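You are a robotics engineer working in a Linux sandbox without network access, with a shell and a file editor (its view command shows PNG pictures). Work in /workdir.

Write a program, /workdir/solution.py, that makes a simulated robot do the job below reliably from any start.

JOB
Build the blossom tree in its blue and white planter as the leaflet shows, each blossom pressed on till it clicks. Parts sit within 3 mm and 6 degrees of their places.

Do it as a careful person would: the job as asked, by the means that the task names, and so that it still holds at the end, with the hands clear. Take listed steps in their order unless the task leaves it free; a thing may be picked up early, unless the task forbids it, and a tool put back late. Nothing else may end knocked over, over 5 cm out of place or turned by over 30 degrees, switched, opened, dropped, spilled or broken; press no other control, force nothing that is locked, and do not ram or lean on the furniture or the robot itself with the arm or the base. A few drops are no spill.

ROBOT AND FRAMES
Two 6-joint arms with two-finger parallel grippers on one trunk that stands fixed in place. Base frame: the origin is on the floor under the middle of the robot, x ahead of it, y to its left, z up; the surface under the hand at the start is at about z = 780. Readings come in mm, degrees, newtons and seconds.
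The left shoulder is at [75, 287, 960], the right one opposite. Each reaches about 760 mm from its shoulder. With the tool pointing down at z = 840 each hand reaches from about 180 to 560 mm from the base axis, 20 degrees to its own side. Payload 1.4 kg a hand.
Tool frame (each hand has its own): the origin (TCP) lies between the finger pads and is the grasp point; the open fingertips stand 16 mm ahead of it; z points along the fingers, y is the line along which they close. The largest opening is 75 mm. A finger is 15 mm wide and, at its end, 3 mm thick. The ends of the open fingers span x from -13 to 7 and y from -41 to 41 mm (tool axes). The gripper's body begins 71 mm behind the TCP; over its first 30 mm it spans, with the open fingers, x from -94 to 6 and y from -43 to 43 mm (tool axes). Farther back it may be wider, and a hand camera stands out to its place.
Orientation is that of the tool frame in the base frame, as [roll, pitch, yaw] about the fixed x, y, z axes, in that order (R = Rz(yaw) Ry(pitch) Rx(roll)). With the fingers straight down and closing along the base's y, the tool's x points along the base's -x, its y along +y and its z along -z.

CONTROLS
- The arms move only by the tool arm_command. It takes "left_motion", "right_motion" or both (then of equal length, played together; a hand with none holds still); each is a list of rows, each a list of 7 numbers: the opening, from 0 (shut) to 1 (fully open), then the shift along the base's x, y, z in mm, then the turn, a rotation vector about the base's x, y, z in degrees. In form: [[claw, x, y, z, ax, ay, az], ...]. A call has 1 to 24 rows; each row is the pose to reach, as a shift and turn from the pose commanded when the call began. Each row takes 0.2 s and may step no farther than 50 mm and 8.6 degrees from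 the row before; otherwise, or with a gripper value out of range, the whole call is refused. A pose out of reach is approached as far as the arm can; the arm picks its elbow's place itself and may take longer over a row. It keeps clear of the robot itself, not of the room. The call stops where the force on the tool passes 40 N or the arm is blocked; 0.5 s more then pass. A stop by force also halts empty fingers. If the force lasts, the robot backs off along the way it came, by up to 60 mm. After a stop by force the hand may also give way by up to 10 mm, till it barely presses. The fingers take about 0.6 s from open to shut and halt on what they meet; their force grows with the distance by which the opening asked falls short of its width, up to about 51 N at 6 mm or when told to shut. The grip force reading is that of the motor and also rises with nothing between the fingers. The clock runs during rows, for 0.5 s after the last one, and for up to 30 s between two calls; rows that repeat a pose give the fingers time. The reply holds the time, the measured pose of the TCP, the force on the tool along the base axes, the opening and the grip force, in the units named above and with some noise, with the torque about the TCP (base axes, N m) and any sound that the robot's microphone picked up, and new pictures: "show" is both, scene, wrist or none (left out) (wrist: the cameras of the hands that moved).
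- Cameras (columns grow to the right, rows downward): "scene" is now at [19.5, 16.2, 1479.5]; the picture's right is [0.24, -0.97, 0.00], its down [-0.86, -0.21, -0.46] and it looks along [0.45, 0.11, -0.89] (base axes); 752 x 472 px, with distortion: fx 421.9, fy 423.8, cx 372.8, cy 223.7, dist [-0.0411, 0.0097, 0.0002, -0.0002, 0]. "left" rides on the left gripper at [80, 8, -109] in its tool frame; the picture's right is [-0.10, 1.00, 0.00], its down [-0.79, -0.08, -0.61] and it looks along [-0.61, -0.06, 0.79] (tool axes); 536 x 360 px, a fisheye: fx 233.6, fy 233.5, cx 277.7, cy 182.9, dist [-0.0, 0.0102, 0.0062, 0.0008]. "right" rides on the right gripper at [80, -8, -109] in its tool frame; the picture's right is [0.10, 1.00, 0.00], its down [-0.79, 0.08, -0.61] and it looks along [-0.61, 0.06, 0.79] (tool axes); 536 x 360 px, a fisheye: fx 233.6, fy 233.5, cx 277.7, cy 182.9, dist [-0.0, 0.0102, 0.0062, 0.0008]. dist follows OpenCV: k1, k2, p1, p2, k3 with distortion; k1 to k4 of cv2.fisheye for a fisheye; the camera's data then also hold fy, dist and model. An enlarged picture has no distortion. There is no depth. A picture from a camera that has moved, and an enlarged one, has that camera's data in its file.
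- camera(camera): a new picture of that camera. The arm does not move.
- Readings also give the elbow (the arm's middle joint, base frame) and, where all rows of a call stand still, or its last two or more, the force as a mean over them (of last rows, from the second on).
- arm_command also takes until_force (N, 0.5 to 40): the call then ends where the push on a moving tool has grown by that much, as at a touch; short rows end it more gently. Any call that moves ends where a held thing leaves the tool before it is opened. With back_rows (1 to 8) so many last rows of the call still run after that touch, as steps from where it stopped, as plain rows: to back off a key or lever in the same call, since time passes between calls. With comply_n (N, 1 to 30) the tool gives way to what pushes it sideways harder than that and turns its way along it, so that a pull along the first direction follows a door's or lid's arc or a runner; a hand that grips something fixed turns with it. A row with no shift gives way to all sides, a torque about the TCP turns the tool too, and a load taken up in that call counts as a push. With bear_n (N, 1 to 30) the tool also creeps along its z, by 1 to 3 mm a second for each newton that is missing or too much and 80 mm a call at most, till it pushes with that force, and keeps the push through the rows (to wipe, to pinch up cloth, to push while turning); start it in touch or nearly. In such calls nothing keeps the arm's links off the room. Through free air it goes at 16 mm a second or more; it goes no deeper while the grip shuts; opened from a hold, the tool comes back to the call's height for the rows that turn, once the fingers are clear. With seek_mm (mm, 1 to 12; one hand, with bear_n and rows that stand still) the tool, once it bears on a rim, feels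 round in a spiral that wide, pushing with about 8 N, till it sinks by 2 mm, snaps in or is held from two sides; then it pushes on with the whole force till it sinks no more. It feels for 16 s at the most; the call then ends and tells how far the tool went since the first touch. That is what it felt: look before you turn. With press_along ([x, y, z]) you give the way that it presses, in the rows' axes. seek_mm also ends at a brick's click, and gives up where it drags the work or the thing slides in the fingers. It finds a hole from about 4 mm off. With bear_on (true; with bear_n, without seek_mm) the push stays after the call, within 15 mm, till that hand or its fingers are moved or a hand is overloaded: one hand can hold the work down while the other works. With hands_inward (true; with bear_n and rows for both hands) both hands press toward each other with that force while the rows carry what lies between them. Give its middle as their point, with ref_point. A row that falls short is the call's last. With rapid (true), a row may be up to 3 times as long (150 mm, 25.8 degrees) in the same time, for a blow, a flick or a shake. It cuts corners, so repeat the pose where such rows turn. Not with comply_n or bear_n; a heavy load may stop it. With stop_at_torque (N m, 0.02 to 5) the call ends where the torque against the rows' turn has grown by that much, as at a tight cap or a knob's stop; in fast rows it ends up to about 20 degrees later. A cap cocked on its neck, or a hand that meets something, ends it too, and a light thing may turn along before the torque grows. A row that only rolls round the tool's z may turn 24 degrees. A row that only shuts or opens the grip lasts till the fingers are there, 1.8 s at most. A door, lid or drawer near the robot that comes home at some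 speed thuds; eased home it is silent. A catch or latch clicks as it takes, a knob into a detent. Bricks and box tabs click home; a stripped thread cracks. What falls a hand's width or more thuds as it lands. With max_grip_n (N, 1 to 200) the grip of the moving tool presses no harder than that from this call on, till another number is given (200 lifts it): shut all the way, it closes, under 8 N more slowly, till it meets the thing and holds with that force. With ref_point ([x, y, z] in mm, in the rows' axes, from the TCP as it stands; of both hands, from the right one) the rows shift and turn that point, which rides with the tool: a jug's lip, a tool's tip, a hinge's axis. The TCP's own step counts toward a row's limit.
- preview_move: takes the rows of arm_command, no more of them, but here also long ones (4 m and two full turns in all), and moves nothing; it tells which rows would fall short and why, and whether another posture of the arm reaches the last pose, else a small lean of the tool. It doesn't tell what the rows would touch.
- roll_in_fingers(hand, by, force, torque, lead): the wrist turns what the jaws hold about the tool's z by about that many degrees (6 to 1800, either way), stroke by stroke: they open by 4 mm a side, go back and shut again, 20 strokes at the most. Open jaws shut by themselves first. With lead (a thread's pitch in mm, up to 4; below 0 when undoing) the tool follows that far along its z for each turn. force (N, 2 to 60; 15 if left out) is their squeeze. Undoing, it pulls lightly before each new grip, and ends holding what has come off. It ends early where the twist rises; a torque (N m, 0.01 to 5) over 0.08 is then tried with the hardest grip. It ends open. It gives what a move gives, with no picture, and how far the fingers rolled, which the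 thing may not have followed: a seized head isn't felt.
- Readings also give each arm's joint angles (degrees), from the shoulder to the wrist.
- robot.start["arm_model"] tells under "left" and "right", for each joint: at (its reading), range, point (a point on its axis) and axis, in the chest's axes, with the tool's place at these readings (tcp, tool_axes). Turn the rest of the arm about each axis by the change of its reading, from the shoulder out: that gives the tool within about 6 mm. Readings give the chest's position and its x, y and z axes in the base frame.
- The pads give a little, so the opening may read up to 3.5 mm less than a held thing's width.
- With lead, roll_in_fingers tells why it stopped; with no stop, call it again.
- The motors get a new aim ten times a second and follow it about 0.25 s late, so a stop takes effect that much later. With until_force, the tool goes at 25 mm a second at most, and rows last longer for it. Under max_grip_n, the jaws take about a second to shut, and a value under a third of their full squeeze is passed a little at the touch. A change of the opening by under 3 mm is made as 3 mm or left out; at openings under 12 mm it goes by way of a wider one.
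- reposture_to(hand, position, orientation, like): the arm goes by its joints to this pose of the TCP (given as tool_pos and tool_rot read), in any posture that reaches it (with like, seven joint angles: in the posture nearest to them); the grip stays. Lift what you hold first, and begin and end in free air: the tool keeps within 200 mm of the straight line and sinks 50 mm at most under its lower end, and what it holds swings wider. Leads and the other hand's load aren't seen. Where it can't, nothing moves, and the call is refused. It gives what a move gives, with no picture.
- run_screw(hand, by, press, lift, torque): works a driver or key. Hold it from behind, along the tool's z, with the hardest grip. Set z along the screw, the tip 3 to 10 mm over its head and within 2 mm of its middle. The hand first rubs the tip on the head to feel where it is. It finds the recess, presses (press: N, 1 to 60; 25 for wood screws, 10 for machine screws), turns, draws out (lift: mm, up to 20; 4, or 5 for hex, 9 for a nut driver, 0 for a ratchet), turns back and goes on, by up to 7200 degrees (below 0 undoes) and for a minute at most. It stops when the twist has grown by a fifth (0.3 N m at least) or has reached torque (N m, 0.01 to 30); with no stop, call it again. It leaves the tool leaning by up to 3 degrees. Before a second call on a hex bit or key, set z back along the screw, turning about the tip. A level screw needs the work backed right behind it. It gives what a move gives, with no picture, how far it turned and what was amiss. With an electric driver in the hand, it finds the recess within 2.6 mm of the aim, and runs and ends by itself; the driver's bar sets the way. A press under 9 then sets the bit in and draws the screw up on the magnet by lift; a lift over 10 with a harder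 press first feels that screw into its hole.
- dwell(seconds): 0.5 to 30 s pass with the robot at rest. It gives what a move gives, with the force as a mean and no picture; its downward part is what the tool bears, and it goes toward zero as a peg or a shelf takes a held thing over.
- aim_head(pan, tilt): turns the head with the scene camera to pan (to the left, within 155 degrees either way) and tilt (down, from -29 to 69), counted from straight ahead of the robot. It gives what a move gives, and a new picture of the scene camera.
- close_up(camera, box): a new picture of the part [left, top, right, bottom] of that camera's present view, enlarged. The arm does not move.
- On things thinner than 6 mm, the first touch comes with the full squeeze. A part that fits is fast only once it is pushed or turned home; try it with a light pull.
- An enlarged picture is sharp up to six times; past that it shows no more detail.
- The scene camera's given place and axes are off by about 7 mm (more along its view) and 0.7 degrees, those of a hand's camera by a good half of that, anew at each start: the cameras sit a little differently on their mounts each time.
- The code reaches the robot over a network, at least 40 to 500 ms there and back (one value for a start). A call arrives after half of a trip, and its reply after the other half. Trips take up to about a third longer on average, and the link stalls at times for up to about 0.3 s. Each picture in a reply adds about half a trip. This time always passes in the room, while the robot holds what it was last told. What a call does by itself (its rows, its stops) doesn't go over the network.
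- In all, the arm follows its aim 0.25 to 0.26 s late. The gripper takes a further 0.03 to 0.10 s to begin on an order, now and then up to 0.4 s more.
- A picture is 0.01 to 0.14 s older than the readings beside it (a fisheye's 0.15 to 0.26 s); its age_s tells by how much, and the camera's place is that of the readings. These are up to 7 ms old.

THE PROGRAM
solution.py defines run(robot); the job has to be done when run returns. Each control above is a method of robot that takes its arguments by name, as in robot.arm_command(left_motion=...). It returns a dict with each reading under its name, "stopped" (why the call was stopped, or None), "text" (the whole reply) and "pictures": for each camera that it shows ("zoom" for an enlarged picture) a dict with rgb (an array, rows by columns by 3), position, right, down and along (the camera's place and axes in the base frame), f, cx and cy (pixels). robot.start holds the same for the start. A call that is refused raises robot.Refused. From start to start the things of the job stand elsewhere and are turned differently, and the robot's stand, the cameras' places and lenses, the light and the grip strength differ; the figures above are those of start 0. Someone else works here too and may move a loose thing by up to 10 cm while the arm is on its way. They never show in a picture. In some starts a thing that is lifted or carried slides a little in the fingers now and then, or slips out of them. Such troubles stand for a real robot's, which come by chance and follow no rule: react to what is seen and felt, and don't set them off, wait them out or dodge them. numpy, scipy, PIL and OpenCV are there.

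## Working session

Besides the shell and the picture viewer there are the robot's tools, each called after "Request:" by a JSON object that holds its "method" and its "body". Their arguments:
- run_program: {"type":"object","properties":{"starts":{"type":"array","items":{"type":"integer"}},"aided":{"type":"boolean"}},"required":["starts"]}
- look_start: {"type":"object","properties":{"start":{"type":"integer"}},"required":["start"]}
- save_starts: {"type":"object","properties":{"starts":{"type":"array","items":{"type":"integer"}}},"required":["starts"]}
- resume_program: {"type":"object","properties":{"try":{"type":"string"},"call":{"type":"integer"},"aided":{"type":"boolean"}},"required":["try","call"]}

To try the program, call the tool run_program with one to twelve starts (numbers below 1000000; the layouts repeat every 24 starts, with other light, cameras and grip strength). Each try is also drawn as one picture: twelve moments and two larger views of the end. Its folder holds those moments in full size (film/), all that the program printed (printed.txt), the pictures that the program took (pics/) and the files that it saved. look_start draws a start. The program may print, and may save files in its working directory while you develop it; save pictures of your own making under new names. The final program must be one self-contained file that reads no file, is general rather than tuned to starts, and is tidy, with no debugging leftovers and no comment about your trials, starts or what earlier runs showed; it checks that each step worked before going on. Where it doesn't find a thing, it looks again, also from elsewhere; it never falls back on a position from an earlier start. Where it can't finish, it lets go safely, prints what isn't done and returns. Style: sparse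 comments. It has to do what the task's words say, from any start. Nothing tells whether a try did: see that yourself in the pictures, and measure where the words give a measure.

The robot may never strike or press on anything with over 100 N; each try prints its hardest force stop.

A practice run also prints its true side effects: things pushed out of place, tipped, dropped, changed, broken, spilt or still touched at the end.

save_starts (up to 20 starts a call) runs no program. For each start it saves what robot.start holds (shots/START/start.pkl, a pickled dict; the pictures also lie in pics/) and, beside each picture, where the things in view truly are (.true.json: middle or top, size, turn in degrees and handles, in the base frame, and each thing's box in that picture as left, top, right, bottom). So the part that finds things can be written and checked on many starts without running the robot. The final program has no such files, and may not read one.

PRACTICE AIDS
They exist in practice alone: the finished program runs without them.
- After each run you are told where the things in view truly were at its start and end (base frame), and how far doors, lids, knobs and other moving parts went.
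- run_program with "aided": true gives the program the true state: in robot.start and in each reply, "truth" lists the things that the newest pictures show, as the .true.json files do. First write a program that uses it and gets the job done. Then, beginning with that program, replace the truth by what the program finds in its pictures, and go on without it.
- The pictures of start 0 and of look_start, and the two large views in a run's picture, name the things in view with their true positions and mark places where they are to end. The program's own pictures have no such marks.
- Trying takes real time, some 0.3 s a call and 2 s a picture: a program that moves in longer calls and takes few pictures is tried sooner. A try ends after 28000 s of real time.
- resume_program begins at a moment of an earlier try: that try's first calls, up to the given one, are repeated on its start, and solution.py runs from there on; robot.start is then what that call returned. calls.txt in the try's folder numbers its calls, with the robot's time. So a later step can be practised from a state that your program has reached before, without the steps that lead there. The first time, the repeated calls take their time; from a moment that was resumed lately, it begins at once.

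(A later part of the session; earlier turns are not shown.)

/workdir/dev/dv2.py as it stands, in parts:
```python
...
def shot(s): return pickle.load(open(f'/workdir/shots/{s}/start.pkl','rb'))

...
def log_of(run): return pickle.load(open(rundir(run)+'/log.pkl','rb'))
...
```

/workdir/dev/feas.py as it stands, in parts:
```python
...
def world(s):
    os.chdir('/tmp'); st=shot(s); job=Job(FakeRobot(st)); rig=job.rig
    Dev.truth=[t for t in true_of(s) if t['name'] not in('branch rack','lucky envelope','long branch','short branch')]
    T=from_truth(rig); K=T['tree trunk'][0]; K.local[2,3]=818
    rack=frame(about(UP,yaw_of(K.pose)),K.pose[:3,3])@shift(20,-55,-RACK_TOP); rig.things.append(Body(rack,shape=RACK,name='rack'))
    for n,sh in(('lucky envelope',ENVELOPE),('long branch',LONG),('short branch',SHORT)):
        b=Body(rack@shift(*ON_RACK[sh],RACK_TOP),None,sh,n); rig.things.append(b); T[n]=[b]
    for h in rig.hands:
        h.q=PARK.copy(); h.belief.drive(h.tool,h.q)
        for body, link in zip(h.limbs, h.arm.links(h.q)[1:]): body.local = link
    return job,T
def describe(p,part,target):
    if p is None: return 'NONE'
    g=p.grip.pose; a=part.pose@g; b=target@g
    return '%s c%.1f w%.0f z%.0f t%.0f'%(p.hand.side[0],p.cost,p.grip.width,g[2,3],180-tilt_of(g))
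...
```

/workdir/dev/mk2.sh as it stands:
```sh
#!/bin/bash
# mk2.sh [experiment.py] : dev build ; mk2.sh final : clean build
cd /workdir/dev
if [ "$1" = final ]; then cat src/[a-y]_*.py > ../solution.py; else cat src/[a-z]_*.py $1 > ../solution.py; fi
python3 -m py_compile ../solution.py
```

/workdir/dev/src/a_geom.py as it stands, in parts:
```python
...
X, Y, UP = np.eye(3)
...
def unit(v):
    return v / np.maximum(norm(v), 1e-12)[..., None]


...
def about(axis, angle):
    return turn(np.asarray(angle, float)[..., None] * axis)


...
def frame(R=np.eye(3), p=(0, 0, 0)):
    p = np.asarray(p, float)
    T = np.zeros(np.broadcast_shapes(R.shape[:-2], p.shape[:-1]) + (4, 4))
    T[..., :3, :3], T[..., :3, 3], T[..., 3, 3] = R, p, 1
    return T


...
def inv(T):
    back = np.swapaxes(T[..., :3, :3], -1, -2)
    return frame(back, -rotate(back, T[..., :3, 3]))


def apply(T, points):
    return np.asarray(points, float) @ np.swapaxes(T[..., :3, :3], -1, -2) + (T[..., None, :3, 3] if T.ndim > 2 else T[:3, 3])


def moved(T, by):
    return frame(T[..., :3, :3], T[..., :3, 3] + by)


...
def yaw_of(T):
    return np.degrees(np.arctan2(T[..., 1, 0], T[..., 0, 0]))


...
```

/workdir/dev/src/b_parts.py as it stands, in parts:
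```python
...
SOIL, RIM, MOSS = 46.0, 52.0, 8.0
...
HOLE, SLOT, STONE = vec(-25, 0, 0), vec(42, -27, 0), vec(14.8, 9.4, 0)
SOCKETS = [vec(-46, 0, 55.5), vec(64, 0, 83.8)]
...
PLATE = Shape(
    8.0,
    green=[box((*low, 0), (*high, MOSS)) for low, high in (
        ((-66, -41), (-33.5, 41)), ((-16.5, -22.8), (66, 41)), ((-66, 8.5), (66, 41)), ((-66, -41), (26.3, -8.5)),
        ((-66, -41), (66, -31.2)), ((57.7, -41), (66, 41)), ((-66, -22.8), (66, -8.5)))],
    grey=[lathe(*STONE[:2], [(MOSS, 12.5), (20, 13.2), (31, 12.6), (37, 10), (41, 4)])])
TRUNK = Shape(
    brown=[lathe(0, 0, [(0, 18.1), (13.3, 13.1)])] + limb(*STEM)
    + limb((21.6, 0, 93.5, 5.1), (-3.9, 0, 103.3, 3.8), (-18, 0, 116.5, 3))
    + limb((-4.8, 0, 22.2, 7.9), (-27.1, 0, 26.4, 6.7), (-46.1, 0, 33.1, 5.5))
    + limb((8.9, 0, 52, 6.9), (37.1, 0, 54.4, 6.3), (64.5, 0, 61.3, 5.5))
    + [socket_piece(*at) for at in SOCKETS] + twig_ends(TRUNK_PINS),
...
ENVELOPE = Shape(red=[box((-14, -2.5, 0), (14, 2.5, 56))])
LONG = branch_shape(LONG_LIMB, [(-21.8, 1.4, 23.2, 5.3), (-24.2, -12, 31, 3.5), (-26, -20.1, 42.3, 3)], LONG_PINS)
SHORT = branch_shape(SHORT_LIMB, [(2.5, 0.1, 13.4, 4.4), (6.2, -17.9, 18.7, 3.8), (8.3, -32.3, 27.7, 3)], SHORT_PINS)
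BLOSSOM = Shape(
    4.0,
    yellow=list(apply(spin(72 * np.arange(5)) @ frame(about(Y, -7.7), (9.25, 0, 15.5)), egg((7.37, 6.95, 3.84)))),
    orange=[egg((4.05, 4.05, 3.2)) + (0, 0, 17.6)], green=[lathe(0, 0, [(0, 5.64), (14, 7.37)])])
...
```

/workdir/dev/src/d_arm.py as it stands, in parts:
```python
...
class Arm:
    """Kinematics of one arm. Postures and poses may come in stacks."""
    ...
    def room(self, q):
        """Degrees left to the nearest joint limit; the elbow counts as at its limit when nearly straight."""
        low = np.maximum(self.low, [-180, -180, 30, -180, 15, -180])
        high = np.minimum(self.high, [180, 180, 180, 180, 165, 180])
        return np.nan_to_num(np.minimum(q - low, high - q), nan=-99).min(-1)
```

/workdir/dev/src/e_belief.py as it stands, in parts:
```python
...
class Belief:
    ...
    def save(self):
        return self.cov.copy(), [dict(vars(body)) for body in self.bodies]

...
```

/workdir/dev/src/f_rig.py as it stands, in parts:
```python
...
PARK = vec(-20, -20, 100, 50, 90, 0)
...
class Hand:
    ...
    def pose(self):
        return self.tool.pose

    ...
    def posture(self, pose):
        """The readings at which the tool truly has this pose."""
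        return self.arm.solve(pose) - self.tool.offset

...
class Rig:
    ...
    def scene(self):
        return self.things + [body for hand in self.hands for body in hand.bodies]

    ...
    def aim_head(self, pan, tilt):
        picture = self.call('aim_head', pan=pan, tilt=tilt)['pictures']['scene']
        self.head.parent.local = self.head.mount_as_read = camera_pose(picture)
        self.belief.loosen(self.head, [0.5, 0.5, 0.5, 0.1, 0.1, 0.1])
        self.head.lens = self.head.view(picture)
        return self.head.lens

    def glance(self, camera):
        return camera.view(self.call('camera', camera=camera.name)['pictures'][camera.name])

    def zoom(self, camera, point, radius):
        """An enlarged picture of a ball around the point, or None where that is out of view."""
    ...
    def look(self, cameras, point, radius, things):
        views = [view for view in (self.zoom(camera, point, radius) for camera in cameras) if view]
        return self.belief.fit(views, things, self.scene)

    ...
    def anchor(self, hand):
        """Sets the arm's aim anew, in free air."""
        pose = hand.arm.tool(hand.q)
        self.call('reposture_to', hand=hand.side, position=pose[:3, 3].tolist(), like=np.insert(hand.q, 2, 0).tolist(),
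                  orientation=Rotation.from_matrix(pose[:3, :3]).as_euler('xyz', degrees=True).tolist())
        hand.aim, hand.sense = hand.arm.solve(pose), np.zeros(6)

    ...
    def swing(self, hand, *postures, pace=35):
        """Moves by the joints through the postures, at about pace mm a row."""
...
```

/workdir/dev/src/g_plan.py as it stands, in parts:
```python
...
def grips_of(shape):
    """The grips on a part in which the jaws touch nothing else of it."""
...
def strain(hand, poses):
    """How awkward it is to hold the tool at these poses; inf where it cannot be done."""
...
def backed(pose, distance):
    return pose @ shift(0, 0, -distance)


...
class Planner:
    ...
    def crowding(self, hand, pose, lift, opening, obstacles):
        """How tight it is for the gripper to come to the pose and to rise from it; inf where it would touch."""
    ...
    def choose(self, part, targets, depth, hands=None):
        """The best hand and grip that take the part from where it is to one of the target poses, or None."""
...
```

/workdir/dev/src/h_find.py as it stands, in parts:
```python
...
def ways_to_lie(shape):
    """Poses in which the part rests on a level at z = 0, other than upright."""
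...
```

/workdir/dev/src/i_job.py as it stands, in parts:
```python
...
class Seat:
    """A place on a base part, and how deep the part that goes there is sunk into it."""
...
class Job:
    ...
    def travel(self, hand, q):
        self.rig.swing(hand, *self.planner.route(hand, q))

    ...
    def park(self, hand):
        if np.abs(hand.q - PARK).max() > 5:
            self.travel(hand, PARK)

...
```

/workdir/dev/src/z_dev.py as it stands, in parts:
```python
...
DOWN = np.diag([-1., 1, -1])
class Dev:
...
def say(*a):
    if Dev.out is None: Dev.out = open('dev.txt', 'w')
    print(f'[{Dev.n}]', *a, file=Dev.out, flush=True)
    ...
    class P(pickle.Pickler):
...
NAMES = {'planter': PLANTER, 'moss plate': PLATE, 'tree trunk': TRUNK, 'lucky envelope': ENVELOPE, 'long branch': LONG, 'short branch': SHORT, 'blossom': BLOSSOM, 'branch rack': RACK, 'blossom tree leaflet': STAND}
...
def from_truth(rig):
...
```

```bash
cd /workdir; ls; ls runs; ls runs/026_*/ | head -30; ls runs/026_*/film; cat runs/026_*/printed.txt | head; grep -v '\] look' runs/024_start1/dev.txt | cut -c1-170 | head -120
```

```text
__pycache__
dev
pics
runs
shots
solution.py
start0
summ.py
summ2.py
summ3.py
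002_start1
004_start1
005_start0
006_start0
007_start0
008_start0
009_start0
010_start1
011_start2
012_start3
013_start1
014_start1
015_start1
016_start1
017_start1
018_start1
019_start0
019_start10
019_start19
019_start3
020_start1
021_start1
022_start1
023_start1
024_start1
025_start1
026_start1
C245.pk
C261.pk
C277.pk
C291.pk
C307.pk
C324.pk
F001.pk
F002.pk
F003.pk
F004.pk
F005.pk
F006.pk
F007.pk
F008.pk
F009.pk
F010.pk
F011.pk
F012.pk
F013.pk
F014.pk
F015.pk
F016.pk
F017.pk
F018.pk
F019.pk
F020.pk
F021.pk
F022.pk
F023.pk
F024.pk
00_498s.png
01_525s.png
02_525s.png
03_553s.png
04_585s.png
05_585s.png
06_616s.png
07_616s.png
08_652s.png
09_686s.png
10_686s.png
11_710s.png
[2] anchored [ 0.    0.01 -0.03  0.06 -0.1   0.  ] 5.2
[5] anchored [ 0.05 -0.01 -0.02 -0.01 -0.07 -0.01] 11.7
[10] PLAN moss plate right 0.46794530237470133 26 [17.17  5.3  28.2 ] [-0.25  0.43 -0.87]
[17] grasp err [ 0.74  0.18 -0.4 ]
[18] width 27.2 26
[21] lifted [ 1.   1.6 -0.9] 27.2
[23] CHECKPOINT 23
[29] hover [ 2.06 -0.99] [3.1  0.19] 4.3 [ 0.04  0.05 -0.28  0.17 -0.04  0.17]
[32] hover [-0.01  0.46] [-0.59 -0.2 ] 3.3 [ 0.1   0.05 -0.24  0.19 -0.02  0.16]
[33] PECK [-0.04 -1.12 -4.8 ] [-3.1 -3.  -0.4]
[35] seen [-0.07 -0.63 -4.49] [-0.73  0.54  0.18]
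[36] down [ 0.67  1.52  0.75 -0.03 -0.03  0.07] [ 0.6 -0.9  0.6]
[38] seen [ 1.1   0.93  0.36 -0.12  0.16  0.25]
[42] left [-0.91  0.78  0.28] [-0.36  0.08  0.4 ]
[42] CHECKPOINT 42
[42] PLAN tree trunk left 1.444271588004519 10.0 [ 20.01  -4.16 123.56] [ 0.31  0.54 -0.78]
[50] grasp err [0.28 0.64 0.08]
[51] width 9.8 10.0
[54] lifted [-0.2 -0.3 -2.5] 9.8
[56] CHECKPOINT 56
[63] hover [ 0.39 -1.38] [-1.79 -1.42] 3.2 [ 0.06 -0.17  0.23  0.22  0.45 -0.18]
[64] hover [-0.33 -0.41] [-0.33 -0.41] 4.1 
[65] hover [-0.18 -0.59] [-0.18 -0.59] 3.8 
[68] hover [-0.33  0.07] [-0.85 -0.72] 3.5 [ 0.06 -0.24  0.21  0.29  0.43 -0.15]
[69] hover [ 0.48 -0.47] [ 0.48 -0.47] 5.4 
[72] hover [0.02 0.14] [-0.03  0.09] 3.7 [ 0.05 -0.21  0.23  0.25  0.41 -0.17]
[73] PECK [-0.57 -1.33 -4.94] [-1.3  1.5 -2. ]
[75] seen [-0.45 -1.21 -4.88] [ 0.49  0.97 -0.04]
[76] down [ 0.54 -0.81  2.22 -0.01 -0.03 -0.03] [ 2.9 -2.1  2.8]
[78] seen [-0.25  0.17  1.59  0.17  0.12  0.11]
[79] press 3 [-2.37 -0.83 -0.31  0.14  0.47 -0.03] [-1.7  1.   3. ]
[82] seen [-0.22  0.11  1.65  0.27  0.08  0.15]
[83] press 6 [-2.88 -1.09 -0.45  0.21  0.54 -0.06] [0.6 1.7 7. ]
[86] seen [-0.25  0.04  1.57  0.23  0.14  0.01]
[87] press 10 [-3.46 -0.12 -2.3   0.23  0.82 -0.16] [-1.   1.1  9.4]
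[92] left [ 0.09 -0.47  1.69] [-0.23  0.11  0.13]
[92] CHECKPOINT 92
[92] PLAN lucky envelope left 2.6228437245518115 28 [ 0.   -8.52 52.52] [ 0.    0.82 -0.57]
[98] grasp err [-0.31  0.08  0.05]
[99] width 27.2 28
[101] lifted [ 1.  -0.5 -0.8] 27.2
[102] CHECKPOINT 102
[106] hover [ 0.7  -0.06] [-0.32  3.3 ] 0.7 [-0.27  0.23 -0.07 -0.24  0.23 -0.09]
[108] hover [-0.14  0.14] [0.52 0.71] 3.2 [-0.25  0.27 -0.1  -0.27  0.21 -0.06]
[110] hover [-0.44 -0.1 ] [0.11 2.77] 4.4 [-0.25  0.27 -0.09 -0.28  0.21 -0.07]
[111] hover [-0.46 -1.18] [-0.46 -1.18] 3.3 
[113] hover [0.27 0.11] [-0.38  0.86] 6.5 [-0.28  0.2  -0.08 -0.15  0.19 -0.05]
[115] hover [0.12 0.28] [0.65 0.32] 6.1 [-0.26  0.19 -0.08 -0.14  0.17 -0.01]
[116] PECK [1.05 0.2  0.01] [-1.8  1.1  0.6]
[117] seen [ 0.83  0.09 -0.22] [ 0.36  0.81 -0.52]
[120] hover [0.6  0.79] [0.8  0.48] 4.1 [-0.24  0.19 -0.07 -0.16  0.17 -0.01]
[121] hover [0.4  0.68] [0.4  0.68] 5.3 
[122] hover [ 0.69 -0.64] [ 0.69 -0.64] 4.1 
[123] hover [-0.22 -0.72] [-0.22 -0.72] 3.3 
[124] hover [0.4  0.41] [0.4  0.41] 5.0 
[126] hover [-0.23 -0.04] [-0.47  0.6 ] 5.6 [-0.26  0.21 -0.04 -0.23  0.15  0.01]
[127] hover [-0.16  0.88] [-0.16  0.88] 4.9 
[128] hover [-0.55 -0.68] [-0.55 -0.68] 3.5 
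[130] hover [-0.16 -0.52] [ 0.19 -0.14] 2.8 [-0.24  0.23 -0.04 -0.28  0.18  0.01]
[131] PECK [-0.26 -0.06 -0.8 ] [-1.6  0.9 -0.2]
[132] seen [ 0.4  -0.61 -0.67] [ 0.28  1.22 -0.06]
[135] hover [-1.31 -0.52] [-1.79 -0.56] 2.5 [-0.23  0.24 -0.01 -0.26  0.22  0.  ]
[136] hover [-0.35  0.4 ] [-0.35  0.4 ] 6.6 
[138] hover [0.38 0.02] [ 0.63 -0.11] 5.1 [-0.23  0.19 -0.02 -0.2   0.15 -0.01]
[139] PECK [ 1.45 -0.53 -0.8 ] [-1.4  1.8  0.7]
[140] seen [ 0.87 -0.37 -0.6 ] [0.26 1.49 0.41]
[143] hover [ 0.45 -0.79] [ 0.45 -0.7 ] 3.8 [-0.25  0.18 -0.   -0.17  0.14 -0.  ]
[145] hover [ 0.08 -0.13] [ 0.25 -0.25] 4.5 [-0.23  0.14 -0.   -0.14  0.13  0.01]
[146] PECK [ 0.06 -0.18 -0.76] [-2.6  2.2  1.1]
[147] seen [ 0.53 -0.14 -0.68] [0.51 1.28 0.19]
[150] hover [-0.68  1.02] [-0.07  0.69] 4.3 [-0.2   0.15 -0.01 -0.13  0.08  0.01]
[151] hover [ 1.53 -0.73] [ 1.53 -0.73] 4.8 
[152] hover [-1.22 -0.88] [-1.22 -0.88] 4.0 
[153] hover [-0.82 -0.59] [-0.82 -0.59] 2.6 
[154] hover [ 0.69 -0.05] [ 0.69 -0.05] 6.6 
[156] hover [0.44 0.11] [-0.19  0.92] 4.0 [-0.25  0.16 -0.01 -0.14  0.1   0.01]
[158] hover [0.08 0.11] [-0.32  0.55] 4.9 [-0.28  0.17 -0.01 -0.15  0.11  0.  ]
[159] PECK [-0.29  0.67 -0.92] [-1.6  2.1  0.5]
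[160] seen [-0.17  0.87 -0.88] [0.59 0.67 0.02]
[163] hover [-0.16 -0.18] [-0.09 -0.13] 4.4 [-0.27  0.17  0.01 -0.16  0.1   0.01]
[164] PECK [ 0.39 -0.2  -1.19] [-1.4  1.4  0.7]
[165] seen [ 0.24 -0.09 -0.92] [0.26 0.44 0.26]
[168] hover [-0.13 -0.52] [0.23 0.04] 2.4 [-0.27  0.15  0.01 -0.16  0.09  0.01]
[169] hover [0.89 0.14] [0.89 0.14] 5.3 
[170] hover [-0.55  0.29] [-0.55  0.29] 3.3 
[171] hover [-0.43 -0.83] [-0.43 -0.83] 4.6 
[172] hover [0.84 0.32] [0.84 0.32] 4.9 
[174] hover [-0.1   0.11] [-0.33  0.41] 3.6 [-0.28  0.15  0.01 -0.15  0.09  0.  ]
[175] PECK [ 0.02  0.84 -1.17] [-0.4  1.1  0.9]
[176] seen [ 0.23  0.75 -0.99] [0.3  0.43 0.39]
[179] hover [-0.97  0.37] [-0.8   0.31] 4.2 [-0.26  0.13  0.02 -0.14  0.08 -0.01]
[181] hover [-0.08 -0.4 ] [-0.28 -0.11] 4.4 [-0.28  0.13  0.02 -0.13  0.09  0.  ]
[182] PECK [-0.42  0.21 -0.76] [-0.3  1.3  1. ]
[183] seen [-0.15  0.11 -0.95] [ 0.35  0.51 -0.2 ]
[185] down [ 4.13 -0.5   5.62 -0.19 -1.05  0.54] [-0.9  0.9  1.5]
[186] seen [ 4.61 -1.64  5.45 -0.22 -0.68  0.62]
[187] press 3 [ 3.51 -1.67  4.03 -0.15 -0.43  0.46] [-0.6 -1.5  4.3]
[189] seen [ 4.5  -1.69  5.46 -0.18 -0.36  0.41]
[190] press 6 [ 2.02 -3.3   2.74 -0.25  0.13 -0.01] [0.5 0.2 7.6]
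[192] seen [ 4.52 -1.87  5.35 -0.21 -0.19  0.31]
[193] press 10 [ 0.69 -2.95  0.44 -0.16  0.68 -0.19] [ 0.5 -0.1 10.2]
[197] left [1.2  3.57 5.01] [0.07 0.18 0.32]
[197] CHECKPOINT 197
[197] PLAN long branch left 1.2155113548911498 8.78 [-43.96   0.24  27.46] [-0.05  0.51 -0.86]
[205] grasp err [1.74 0.77 0.22]
[206] grasp err [-1.4  -1.39 -1.34]
[207] grasp err [-0.17 -0.59 -1.08]
[208] width 7.6 8.78
[210] lifted [ 0.  -1.4 -1.1] 7.6
[211] CHECKPOINT 211
[217] hover [ 0.21 -1.12] [-0.51 -0.89] 3.8 [-0.26 -0.58  0.36  0.11 -0.21 -0.38]
[220] hover [-0.04 -0.09] [0.01 0.26] 5.1 [-0.25 -0.61  0.38  0.12 -0.22 -0.35]
[221] PECK [ 0.43 -0.43 -5.5 ] [-0.5 -0.1 -0.2]
[223] seen [ 0.23 -0.69 -4.54] [0.34 0.63 0.87]
[224] down [ 0.77 -0.57  1.28 -0.16  0.07  0.14] [-1.   0.6  0.4]
[226] seen [-0.41 -0.12  1.06 -0.12 -0.08  1.  ]
[227] press 3 [-1.47  1.27 -1.18  0.15  0.27  1.04] [-1.1  1.1  2.3]
[230] seen [-0.39 -0.15  0.93  0.15 -0.25  0.77]
[234] left [-0.19 -0.33  1.17] [ 0.54 -2.35  0.06]
[234] CHECKPOINT 234
```

View /workdir/start0/pics/000_scene.png

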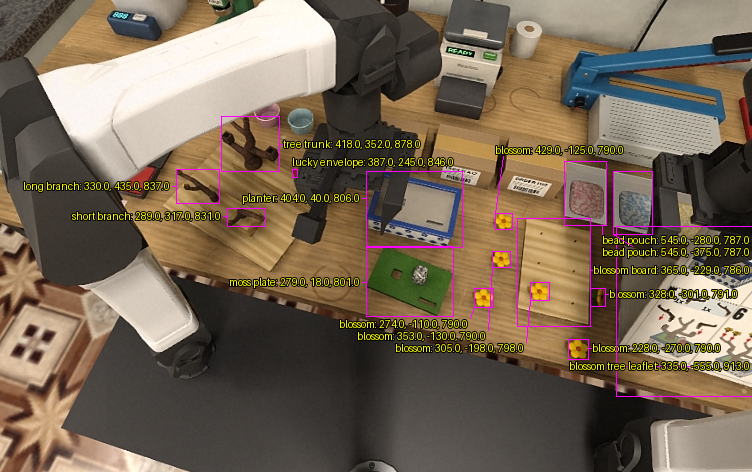

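View /workdir/dev/leaf.png

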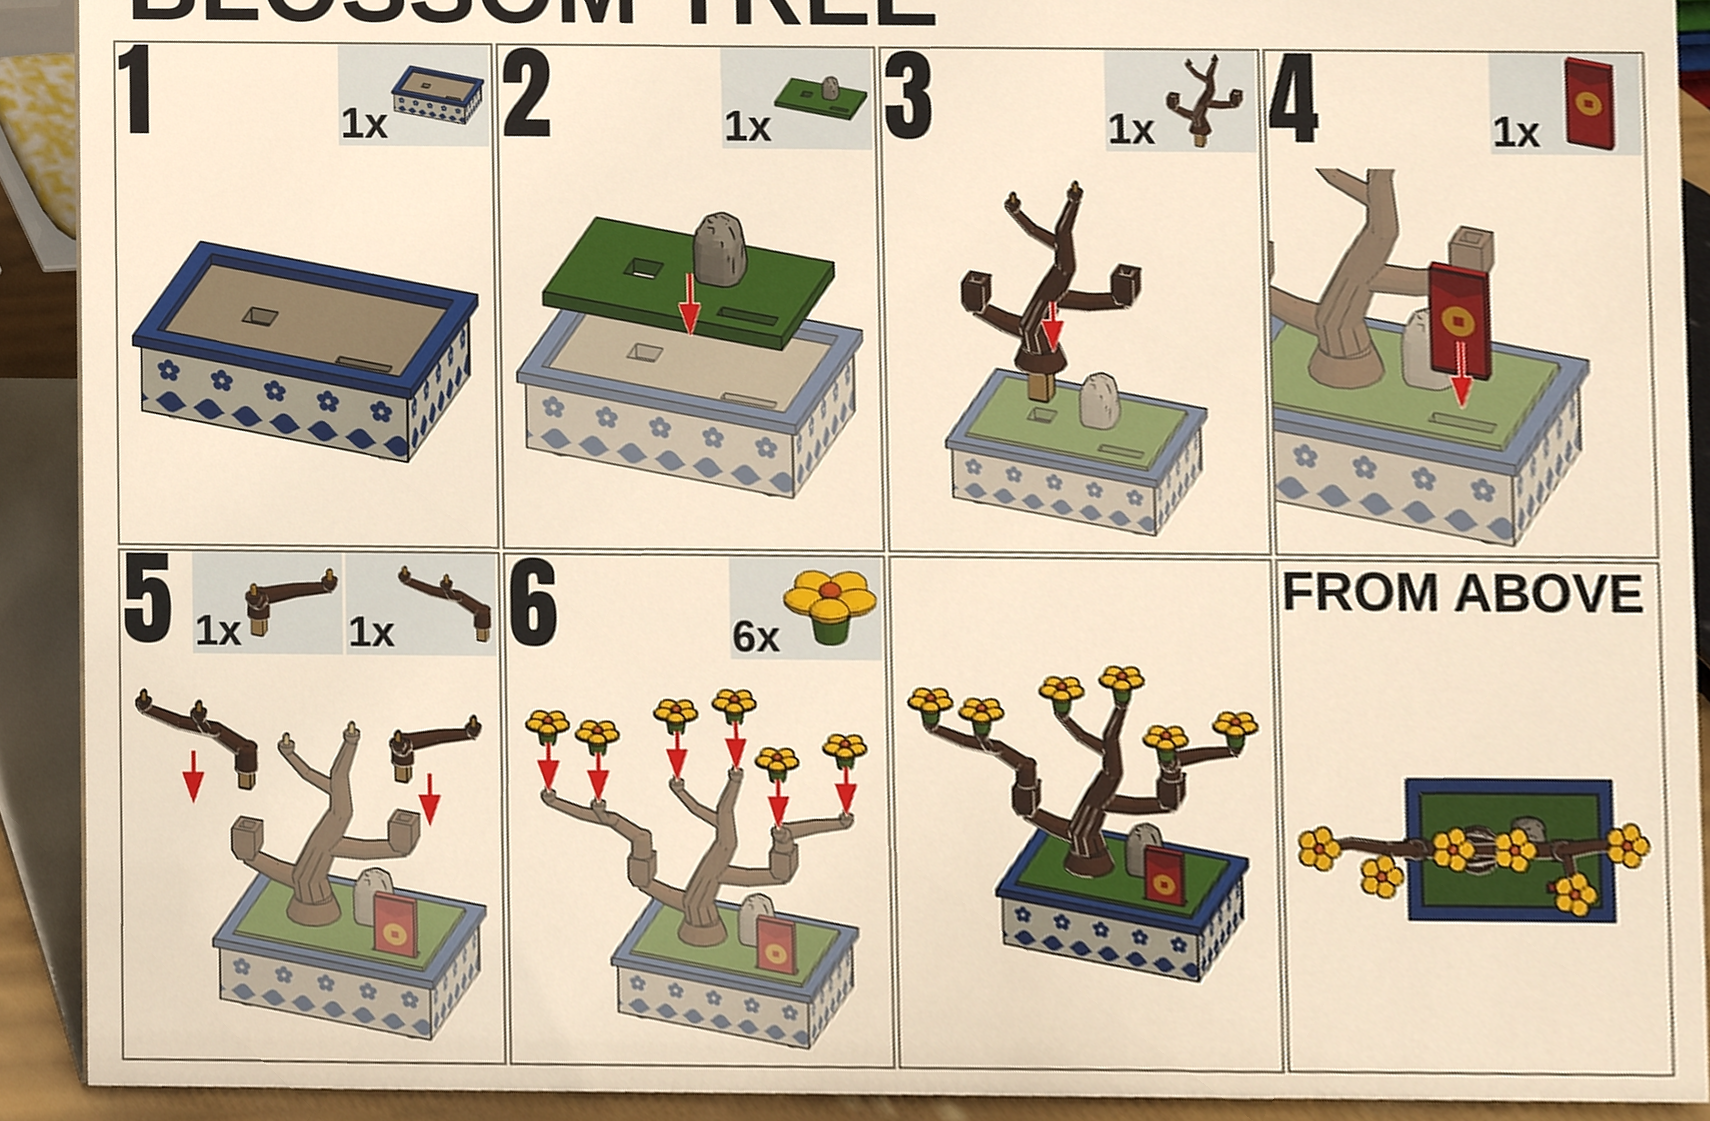

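```bash
cd /workdir/dev; cat > w1.py <<'EOF'
from feas import *
def table(job,part,pose,lift):
    grips=grips_of(part.shape); poses=np.array([g.pose for g in grips]); out={}
    others=[t for t in job.rig.things if t is not part]
    for h in job.rig.hands:
        at=pose@poses
        c=0.5*strain(h,at)+0.4*strain(h,moved(at,lift*UP))+0.1*strain(h,backed(at,45))
        for i in np.argsort(c)[:400]:
            if not np.isfinite(c[i]): break
            k=c[i]+job.planner.crowding(h,at[i],lift,grips[i].width+12,others)
            if np.isfinite(k): out[h.side[0],i]=k
    return out
def show(part,t,n=5):
    g=grips_of(part.shape)
    for s in 'lr':
        l=sorted((c,i) for (h,i),c in t.items() if h==s)
        print('    ',s,len(l),' '.join('%.1f:w%.0f z%s x%s'%(c,g[i].width,g[i].pose[:3,2].round(1),g[i].pose[:3,0].round(1)) for c,i in l[:n]).replace('  ',' ').replace('0.','.'))
for s in map(int,sys.argv[1:]):
    job,T=world(s); P,M,K,E,LB,SB=[T[n][0] for n in('planter','moss plate','tree trunk','lucky envelope','long branch','short branch')]
    print(s,'planter',P.pose[:2,3].round(),yaw_of(P.pose).round(),'trunk',K.pose[:2,3].round(),yaw_of(K.pose).round())
    steps=[(M,Seat(P,SOIL*UP,6,6)),(K,Seat(P,HOLE+54*UP,28,0)),(E,Seat(P,SLOT+38*UP,16,16)),(LB,Seat(K,SOCKETS[0],14,0)),(SB,Seat(K,SOCKETS[1],14,0))]
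    for part,seat in steps:
        p=job.planner.choose(part,seat.pose[None],seat.depth)
        print('  ',part.name,describe(p,part,seat.pose))
        if p is None or p.cost>3.5:
            print('    goal');show(part,table(job,part,seat.pose,seat.depth+25),3)
        part.local=seat.pose
EOF
python3 w1.py 5 10 12 15; python3 -c "
from dv2 import *
a=Arm(shot(0),'left'); print(a.low,a.high,a.points)
for s in (PLATE,TRUNK,ENVELOPE,LONG,SHORT,BLOSSOM): print(len(grips_of(s)),len(ways_to_lie(s)))"
```

```text
5 planter [412.  16.] 73.0 trunk [429. 334.] -100.0
   moss plate l c0.4 w26 z29 t20
   tree trunk l c0.8 w17 z72 t25
   lucky envelope l c3.7 w5 z57 t30
    goal
     l 8 1.6:w28 z[-. -.1 -1. ] x[ .  1. -.1] 2.3:w5 z[-.6 . -.8] x[-.8 .  .6] 2.3:w5 z[-.5 . -.9] x[-.9 .  .5]
     r 0 
   long branch l c1.8 w9 z28 t21
   short branch l c1.2 w9 z28 t19
10 planter [445.  62.] 94.0 trunk [477. 356.] -91.0
   moss plate l c0.1 w26 z29 t20
   tree trunk l c0.8 w17 z72 t25
   lucky envelope NONE
    goal
     l 5 1.4:w28 z[-. -.1 -1. ] x[ .  1. -.1] 2.7:w5 z[-.6 . -.8] x[-.8 .  .6] 2.9:w5 z[-.5 . -.9] x[-.9 .  .5]
     r 0 
   long branch l c1.9 w9 z28 t21
   short branch l c1.2 w9 z27 t24
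12 planter [399. -81.] 96.0 trunk [438. 320.] -75.0
   moss plate r c0.6 w26 z29 t20
   tree trunk l c1.7 w17 z72 t25
   lucky envelope NONE
    goal
     l 2 2.8:w5 z[-.9 . -.5] x[ .5 -. -.9] 2.9:w5 z[-.9 . -.3] x[ .3 -. -.9]
     r 1 1.3:w28 z[-. -.1 -1. ] x[ .  1. -.1]
   long branch NONE
    goal
     l 13 .9:w10 z[-.6 -.8 -.3] x[ .8 -.6 -.1] 1.0:w9 z[-.6 -.8 -.3] x[ .8 -.6 -.1] 1.1:w10 z[-.4 -.9 -.3] x[ .9 -.5 -. ]
     r 18 .5:w10 z[-.1 -.9 -.5] x[-1.  .1 -.1] .5:w10 z[ .1 -.9 -.5] x[-1. -. -.2] .7:w10 z[ .4 -.7 -.6] x[-.9 -.2 -.4]
   short branch l c1.9 w9 z28 t19
15 planter [483. 108.] 88.0 trunk [547. 397.] -86.0
   moss plate l c0.4 w26 z29 t20
   tree trunk NONE
    goal
     l 144 .0:w10 z[-.3 -.3 -.9] x[-.1 .9 -.3] .1:w10 z[-. -.4 -.9] x[-.6 .8 -.3] .1:w10 z[-.2 -.3 -.9] x[-.3 .9 -.2]
     r 42 .7:w10 z[ .5 -.4 -.7] x[-.7 .3 -.7] .8:w10 z[ .4 -.6 -.7] x[-.6 .4 -.7] .8:w15 z[ .6 -. -.8] x[-.8 . -.6]
   lucky envelope NONE
    goal
     l 4 2.3:w5 z[-.6 . -.8] x[-.8 .  .6] 2.4:w5 z[-.5 . -.9] x[-.9 .  .5] 2.6:w5 z[-.8 . -.6] x[-.6 .  .8]
     r 0 
   long branch l c2.3 w9 z28 t21
   short branch l c2.7 w9 z29 t24
[-148.  -88.    2.  -88.    2. -118.] [173. 118. 175.  88. 178. 118.] [[  59.9  300.   919.1]
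 [  75.2  287.2  960. ]
 [ 103.9  263.3 1221.4]
 [ 295.6  103.3 1257.1]
 [ 326.3   77.6 1183.4]
 [ 296.4  103.  1147.8]]
302 1
633 2
88 3
324 2
345 2
250 2
```

```bash
cd /workdir/dev; cat > x6.py <<'EOF'
def main(robot):
    job = Job(robot); rig = job.rig
    for h in rig.hands:
        rig.swing(h, PARK); rig.anchor(h)
        rig.look([h.camera], h.pose[:3, 3], 65, h.fingers)
    v = rig.aim_head(10, 60); T = from_truth(rig)
    E = T['lucky envelope'][0]; h = rig.hands[0]
    rig.zoom(rig.head, E.middle, 40)
    best = None
    for yaw in range(0, 360, 10):
        for tilt in range(-40, 41, 10):
          for t2 in range(-40, 41, 20):
            for dx in (0, 40, 80):
                pose = frame(about(Y, tilt) @ about(X, t2) @ about(UP, yaw) @ DOWN, E.middle + (dx, 0, 110))
                q = h.posture(pose)
                if not h.arm.room(q) > 3: continue
                cam = pose @ h.camera.local
                l = apply(inv(cam), E.middle)
                if abs(l[1] / l[2]) > .6 or abs(l[0] / l[2]) > 1.2 or l[2] < 0: continue
                s = unit(cam[:3, 3] - E.middle) @ E.pose[:3, 1]
                if (best is None or s > best[0]) and np.isfinite(job.planner.crowding(h, pose, 0, 75, rig.things)): best = s, q
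    say(best)
    job.travel(h, best[1]); rig.zoom(h.camera, E.middle, 50); rig.glance(h.camera)
    job.park(h)
EOF
./mk2.sh x6.py
```

```text
(no output)
```

Request:
{"method": "run_program", "body": {"starts": [10], "aided": true}}

```text
start 10: the program ran to its end; ended at 29 s after 14 calls; force stops 0; side effects: none; picture: runs/027_start10/film.png
truly, at the start (base frame, mm): planter middle [445.0, 62.0, 806.0], turned 94.0 degrees; moss plate middle [325.0, 113.0, 801.0], turned 88.0 degrees; tree trunk middle [477.0, 347.0, 878.0], turned -91.0 degrees; lucky envelope middle [475.0, 236.0, 846.0], turned -91.0 degrees; long branch middle [369.0, 404.0, 837.0], turned -91.0 degrees; short branch middle [362.0, 279.0, 831.0], turned -91.0 degrees; blossom middle [465.0, -59.0, 790.0], turned -164.0 degrees; blossom middle [385.0, -243.0, 798.0], turned 65.0 degrees; blossom middle [403.0, -98.0, 790.0], turned 101.0 degrees; blossom middle [258.0, -181.0, 790.0], turned -40.0 degrees; blossom middle [469.0, -117.0, 790.0], turned -178.0 degrees; blossom middle [473.0, -256.0, 798.0], turned 138.0 degrees; blossom tree leaflet middle [399.0, -515.0, 913.0], turned -86.0 degrees; thank-you card middle [310.0, 650.0, 780.0], turned -90.0 degrees; ink pad middle [430.0, 610.0, 788.0], turned -90.0 degrees; branch rack middle [422.0, 337.0, 804.0], turned -91.0 degrees
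truly, at the end (base frame, mm): planter middle [445.0, 62.0, 806.0], turned 94.0 degrees; moss plate middle [325.0, 113.0, 801.0], turned 88.0 degrees; tree trunk middle [477.0, 347.0, 878.0], turned -91.0 degrees; lucky envelope middle [475.0, 236.0, 846.0], turned -91.0 degrees; long branch middle [369.0, 404.0, 837.0], turned -91.0 degrees; short branch middle [362.0, 279.0, 831.0], turned -91.0 degrees; blossom middle [465.0, -59.0, 790.0], turned -164.0 degrees; blossom middle [385.0, -243.0, 798.0], turned 65.0 degrees; blossom middle [403.0, -98.0, 790.0], turned 101.0 degrees; blossom middle [258.0, -181.0, 790.0], turned -40.0 degrees; blossom middle [469.0, -117.0, 790.0], turned -178.0 degrees; blossom middle [473.0, -256.0, 798.0], turned 138.0 degrees; blossom tree leaflet middle [399.0, -515.0, 913.0], turned -86.0 degrees; branch rack middle [422.0, 337.0, 804.0], turned -91.0 degrees; ink pad middle [430.0, 610.0, 788.0], turned -90.0 degrees; blossom board middle [395.0, -205.0, 786.0], turned -90.0 degrees
```

```bash
cd /workdir/dev; grep -v '\] look' ../runs/027*/dev.txt; ls ../runs/027*/pics; python3 - <<'EOF'
import glob,numpy as np
from PIL import Image
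fs=sorted(glob.glob('/workdir/runs/027*/pics/*zoom*.png'))[-2:]
ims=[Image.open(f).convert('RGB').resize((int(Image.open(f).width*400/Image.open(f).height),400)) for f in fs]
Image.fromarray(np.hstack([np.array(i) for i in ims])).save('m.png')
EOF
```

```text
[8] (np.float64(0.4690461785477163), array([  -1.44,   40.21,   59.81,   71.17,   49.76, -111.85]))
000_left.json
000_left.png
000_right.json
000_right.png
000_scene.json
000_scene.png
003_zoom.json
003_zoom.png
007_zoom.json
007_zoom.png
008_scene.json
008_scene.png
009_zoom.json
009_zoom.png
013_zoom.json
013_zoom.png
014_left.json
014_left.png
```

View /workdir/dev/m.png

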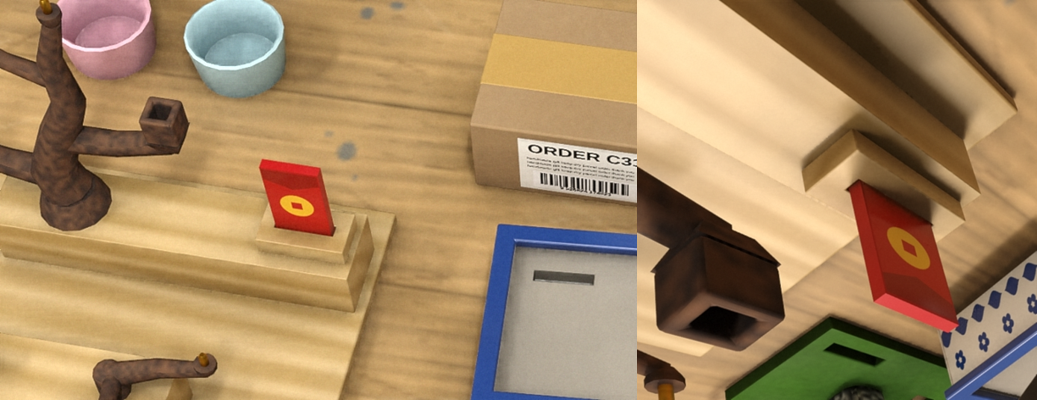

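```bash
cd /workdir/dev; python3 -c "
from PIL import Image
Image.open('leaf.png').crop((1285,760,1665,940)).resize((1140,540),Image.LANCZOS).save('m.png')"; python3 - <<'EOF'
from dv2 import *
for l in log_of(26)[-1:]:
    T=l.get('truth'); 
for l in log_of(26)[::-1]:
    if l.get('truth'):
        T=l['truth']; T=T['things'] if isinstance(T,dict) else T
        for t in T:
            if t['name'] in NAMES: print(t['name'],t['centre'],t['yaw'],t['tilt'])
        break
EOF
```

```text
planter [525.0, 1.0, 806.0] -96.0 0
moss plate [525.0, 2.0, 847.0] -97.0 0
tree trunk [526.0, 17.0, 894.0] -96.0 0
lucky envelope [493.0, -38.0, 846.0] -97.0 0
long branch [526.0, 109.0, 909.0] -96.0 4
short branch [373.0, 284.0, 831.0] -102.0 3
blossom [538.0, 146.0, 933.0] 156.0 4
blossom [406.0, -296.0, 798.0] 59.0 0
blossom [332.0, -315.0, 790.0] -179.0 0
blossom [495.0, -147.0, 790.0] 35.0 0
blossom [512.0, 103.0, 946.0] 155.0 4
blossom [513.0, -257.0, 798.0] 177.0 0
branch rack [443.0, 330.0, 804.0] -102.0 0
```

View /workdir/dev/m.png

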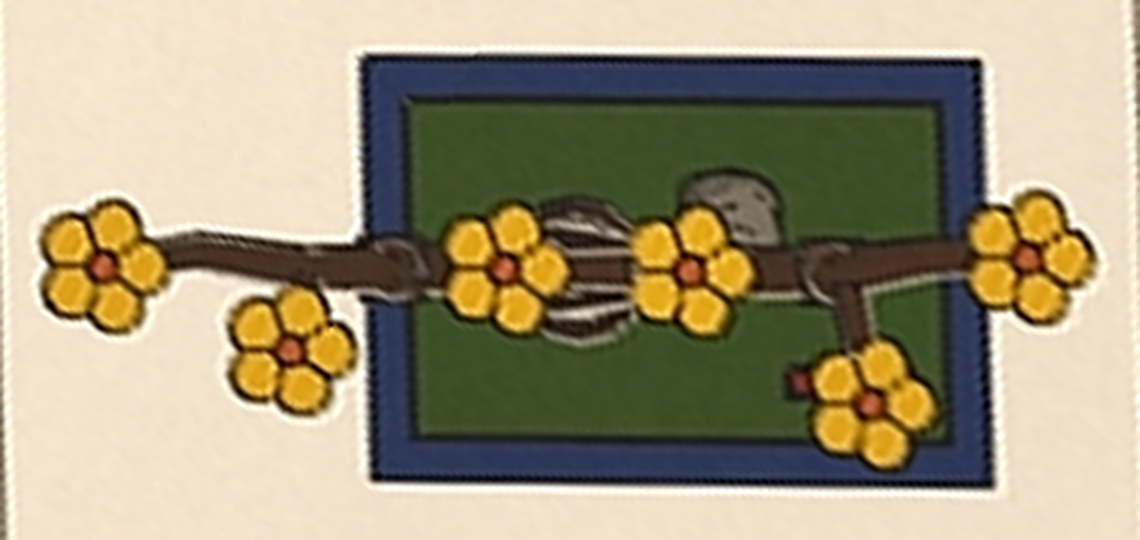

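```bash
cd /workdir/dev; for r in ../runs/019_*; do grep -E 'stand' $r/dev.txt; cat $r/printed.txt | cut -c1-420; ls $r/pics | grep scene.png | tr '\n' ' '; done; cat u6.py u7.py; python3 - <<'EOF'
import glob,numpy as np
from PIL import Image
ims=[]
for r in sorted(glob.glob('/workdir/runs/019_*')):
    fs=sorted(glob.glob(r+'/pics/*scene.png'))[1:3]
    ims.append(np.hstack([np.array(Image.open(f).convert('RGB').resize((564,354))) for f in fs]))
Image.fromarray(np.vstack(ims[:3])).save('m.png')
EOF
```

```text
[5] stand 0.2958310286980122
14 leafl(-9,-56,-0|-3,0/0) plant(7,-4,-0|-0,0/0) moss (6,-3,-0|-0,0/0) tree (8,-5,1|-1,1/0) bloss(4,-4,2|-24,55/55) bloss(7,-6,-0|-0,0/0) bloss(6,-4,-0|-0,0/0) bloss(7,-5,-2|-0,0/0) bloss(6,-3,-1|-1,0/0) bloss(4,-3,2|-0,0/0) rack(9,-4,1|-1,0/0) lucky(7,-4,1|-1,0/0) long (9,-3,0|-1,3/3) short(8,-3,-0|-1,2/2)
000_scene.png 006_scene.png 007_scene.png [5] stand 0.3738594874739647
14 leafl(5,12,-0|3,0/0) plant(0,2,0|1,0/0) moss (-0,-0,-1|1,0/0) tree (-3,2,1|0,1/0) bloss(4,1,-0|1,0/0) bloss(3,1,-1|1,0/0) bloss(3,2,-1|0,0/0) bloss(4,-1,-1|1,0/0) bloss(6,-1,-3|-0,0/0) bloss(2,-1,0|-0,0/0) rack(-2,1,1|1,0/0) lucky(-1,2,1|0,0/0) long (-2,1,-0|0,3/3) short(-2,1,-0|0,2/2)
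000_scene.png 006_scene.png 007_scene.png [5] stand 0.4336285920192798
14 leafl(6,6,-0|4,0/0) plant(-2,2,0|0,0/0) moss (-1,0,-1|0,0/0) tree (-5,1,1|1,0/0) bloss(2,-0,-2|0,0/0) bloss(0,-1,-5|0,179/180) bloss(1,-0,-2|1,0/0) bloss(3,1,-2|0,0/0) bloss(3,-0,-1|1,0/0) bloss(2,-1,-2|-0,0/0) rack(-5,2,1|1,0/0) lucky(-3,2,0|1,0/0) long (-5,1,-0|1,4/4) short(-5,1,-0|1,2/3)
000_scene.png 006_scene.png 007_scene.png [5] stand 0.43681469559669495
13 leafl(17,3,-0|4,0/0) plant(-1,6,0|0,0/0) moss (-0,4,-1|-0,0/0) bloss(2,5,-1|0,0/0) bloss(2,4,-1|-0,0/0) bloss(3,4,-1|0,0/0) bloss(2,3,-1|0,0/0) bloss(4,2,-3|-0,0/0) bloss(2,4,-1|0,0/0) rack(-525,-388,-818|91,0/0) lucky(-478,-232,-818|91,0/0) long (-539,-510,-816|91,0/3) short(-407,-390,-817|91,0/2)
000_scene.png 006_scene.png 007_scene.png from dv2 import *
for s in (0,3,10,19):
    job=thaw(f'/workdir/runs/019_start{s}/C.pk'); rig=job.rig
    fs=sorted(glob.glob(f'/workdir/runs/019_start{s}/pics/*scene.png'))
    rig.things=[]
    for f in fs[1:3]:
        p=pic_of(f); v=View(p,Body(camera_pose(p)),camera_pose(p)); rig.things=[]; t=time.time()
        sc=job.finder.locate_stand(v); tr=[t for t in true_of(s) if 'leaflet' in t['name']][0]
        print(s,round(sc,2),rig.things and (rig.things[0].middle-tr['centre'],yaw_of(rig.things[0].pose)-tr['yaw']),round(time.time()-t,1))
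    t=time.time(); k=job.trunk; rests=[shift(0,0,818)]+[moved(r,782*UP) for r in ways_to_lie(TRUNK)]
    print(sorted([(round(job.finder.guesses(v,k,p,rests,24)[0][0],2),p.round().tolist()) for p in job.finder.spots(v,k)])[::-1][:4],time.time()-t)
from dv2 import *
job,(T,)=thaw(rundir(18)+'/C040.pk'); rig=job.rig; P,K=T['planter'][0],T['tree trunk'][0]
rig.things.remove(T['moss plate'][0])
seat=Seat(P,HOLE+51*UP,28,0); G=grips_of(TRUNK); poses=np.array([g.pose for g in G]); h=rig.hands[0]
a=strain(h,K.pose@poses); b=strain(h,seat.pose@poses); c=strain(h,moved(seat.pose@poses,53*UP)); d=strain(h,moved(K.pose@poses,53*UP))
print(np.isfinite(a).sum(),np.isfinite(b).sum(),np.isfinite(c).sum(),np.isfinite(d).sum())
for i in np.nonzero(np.isfinite(a+b))[0]: print(round(G[i].width),poses[i][:3,2],h.posture(K.pose@poses[i]).round(),h.posture(seat.pose@poses[i]).round(),np.r_[a[i],b[i],c[i],d[i]])
for w in (13.2,17.2,21.2): print(w,[(g.pose[:3,2].round(1).tolist(),g.pose[:3,1].round(1).tolist()) for g in G if abs(g.width-w)<.1 and g.pose[1,2]>.3][:14])
```

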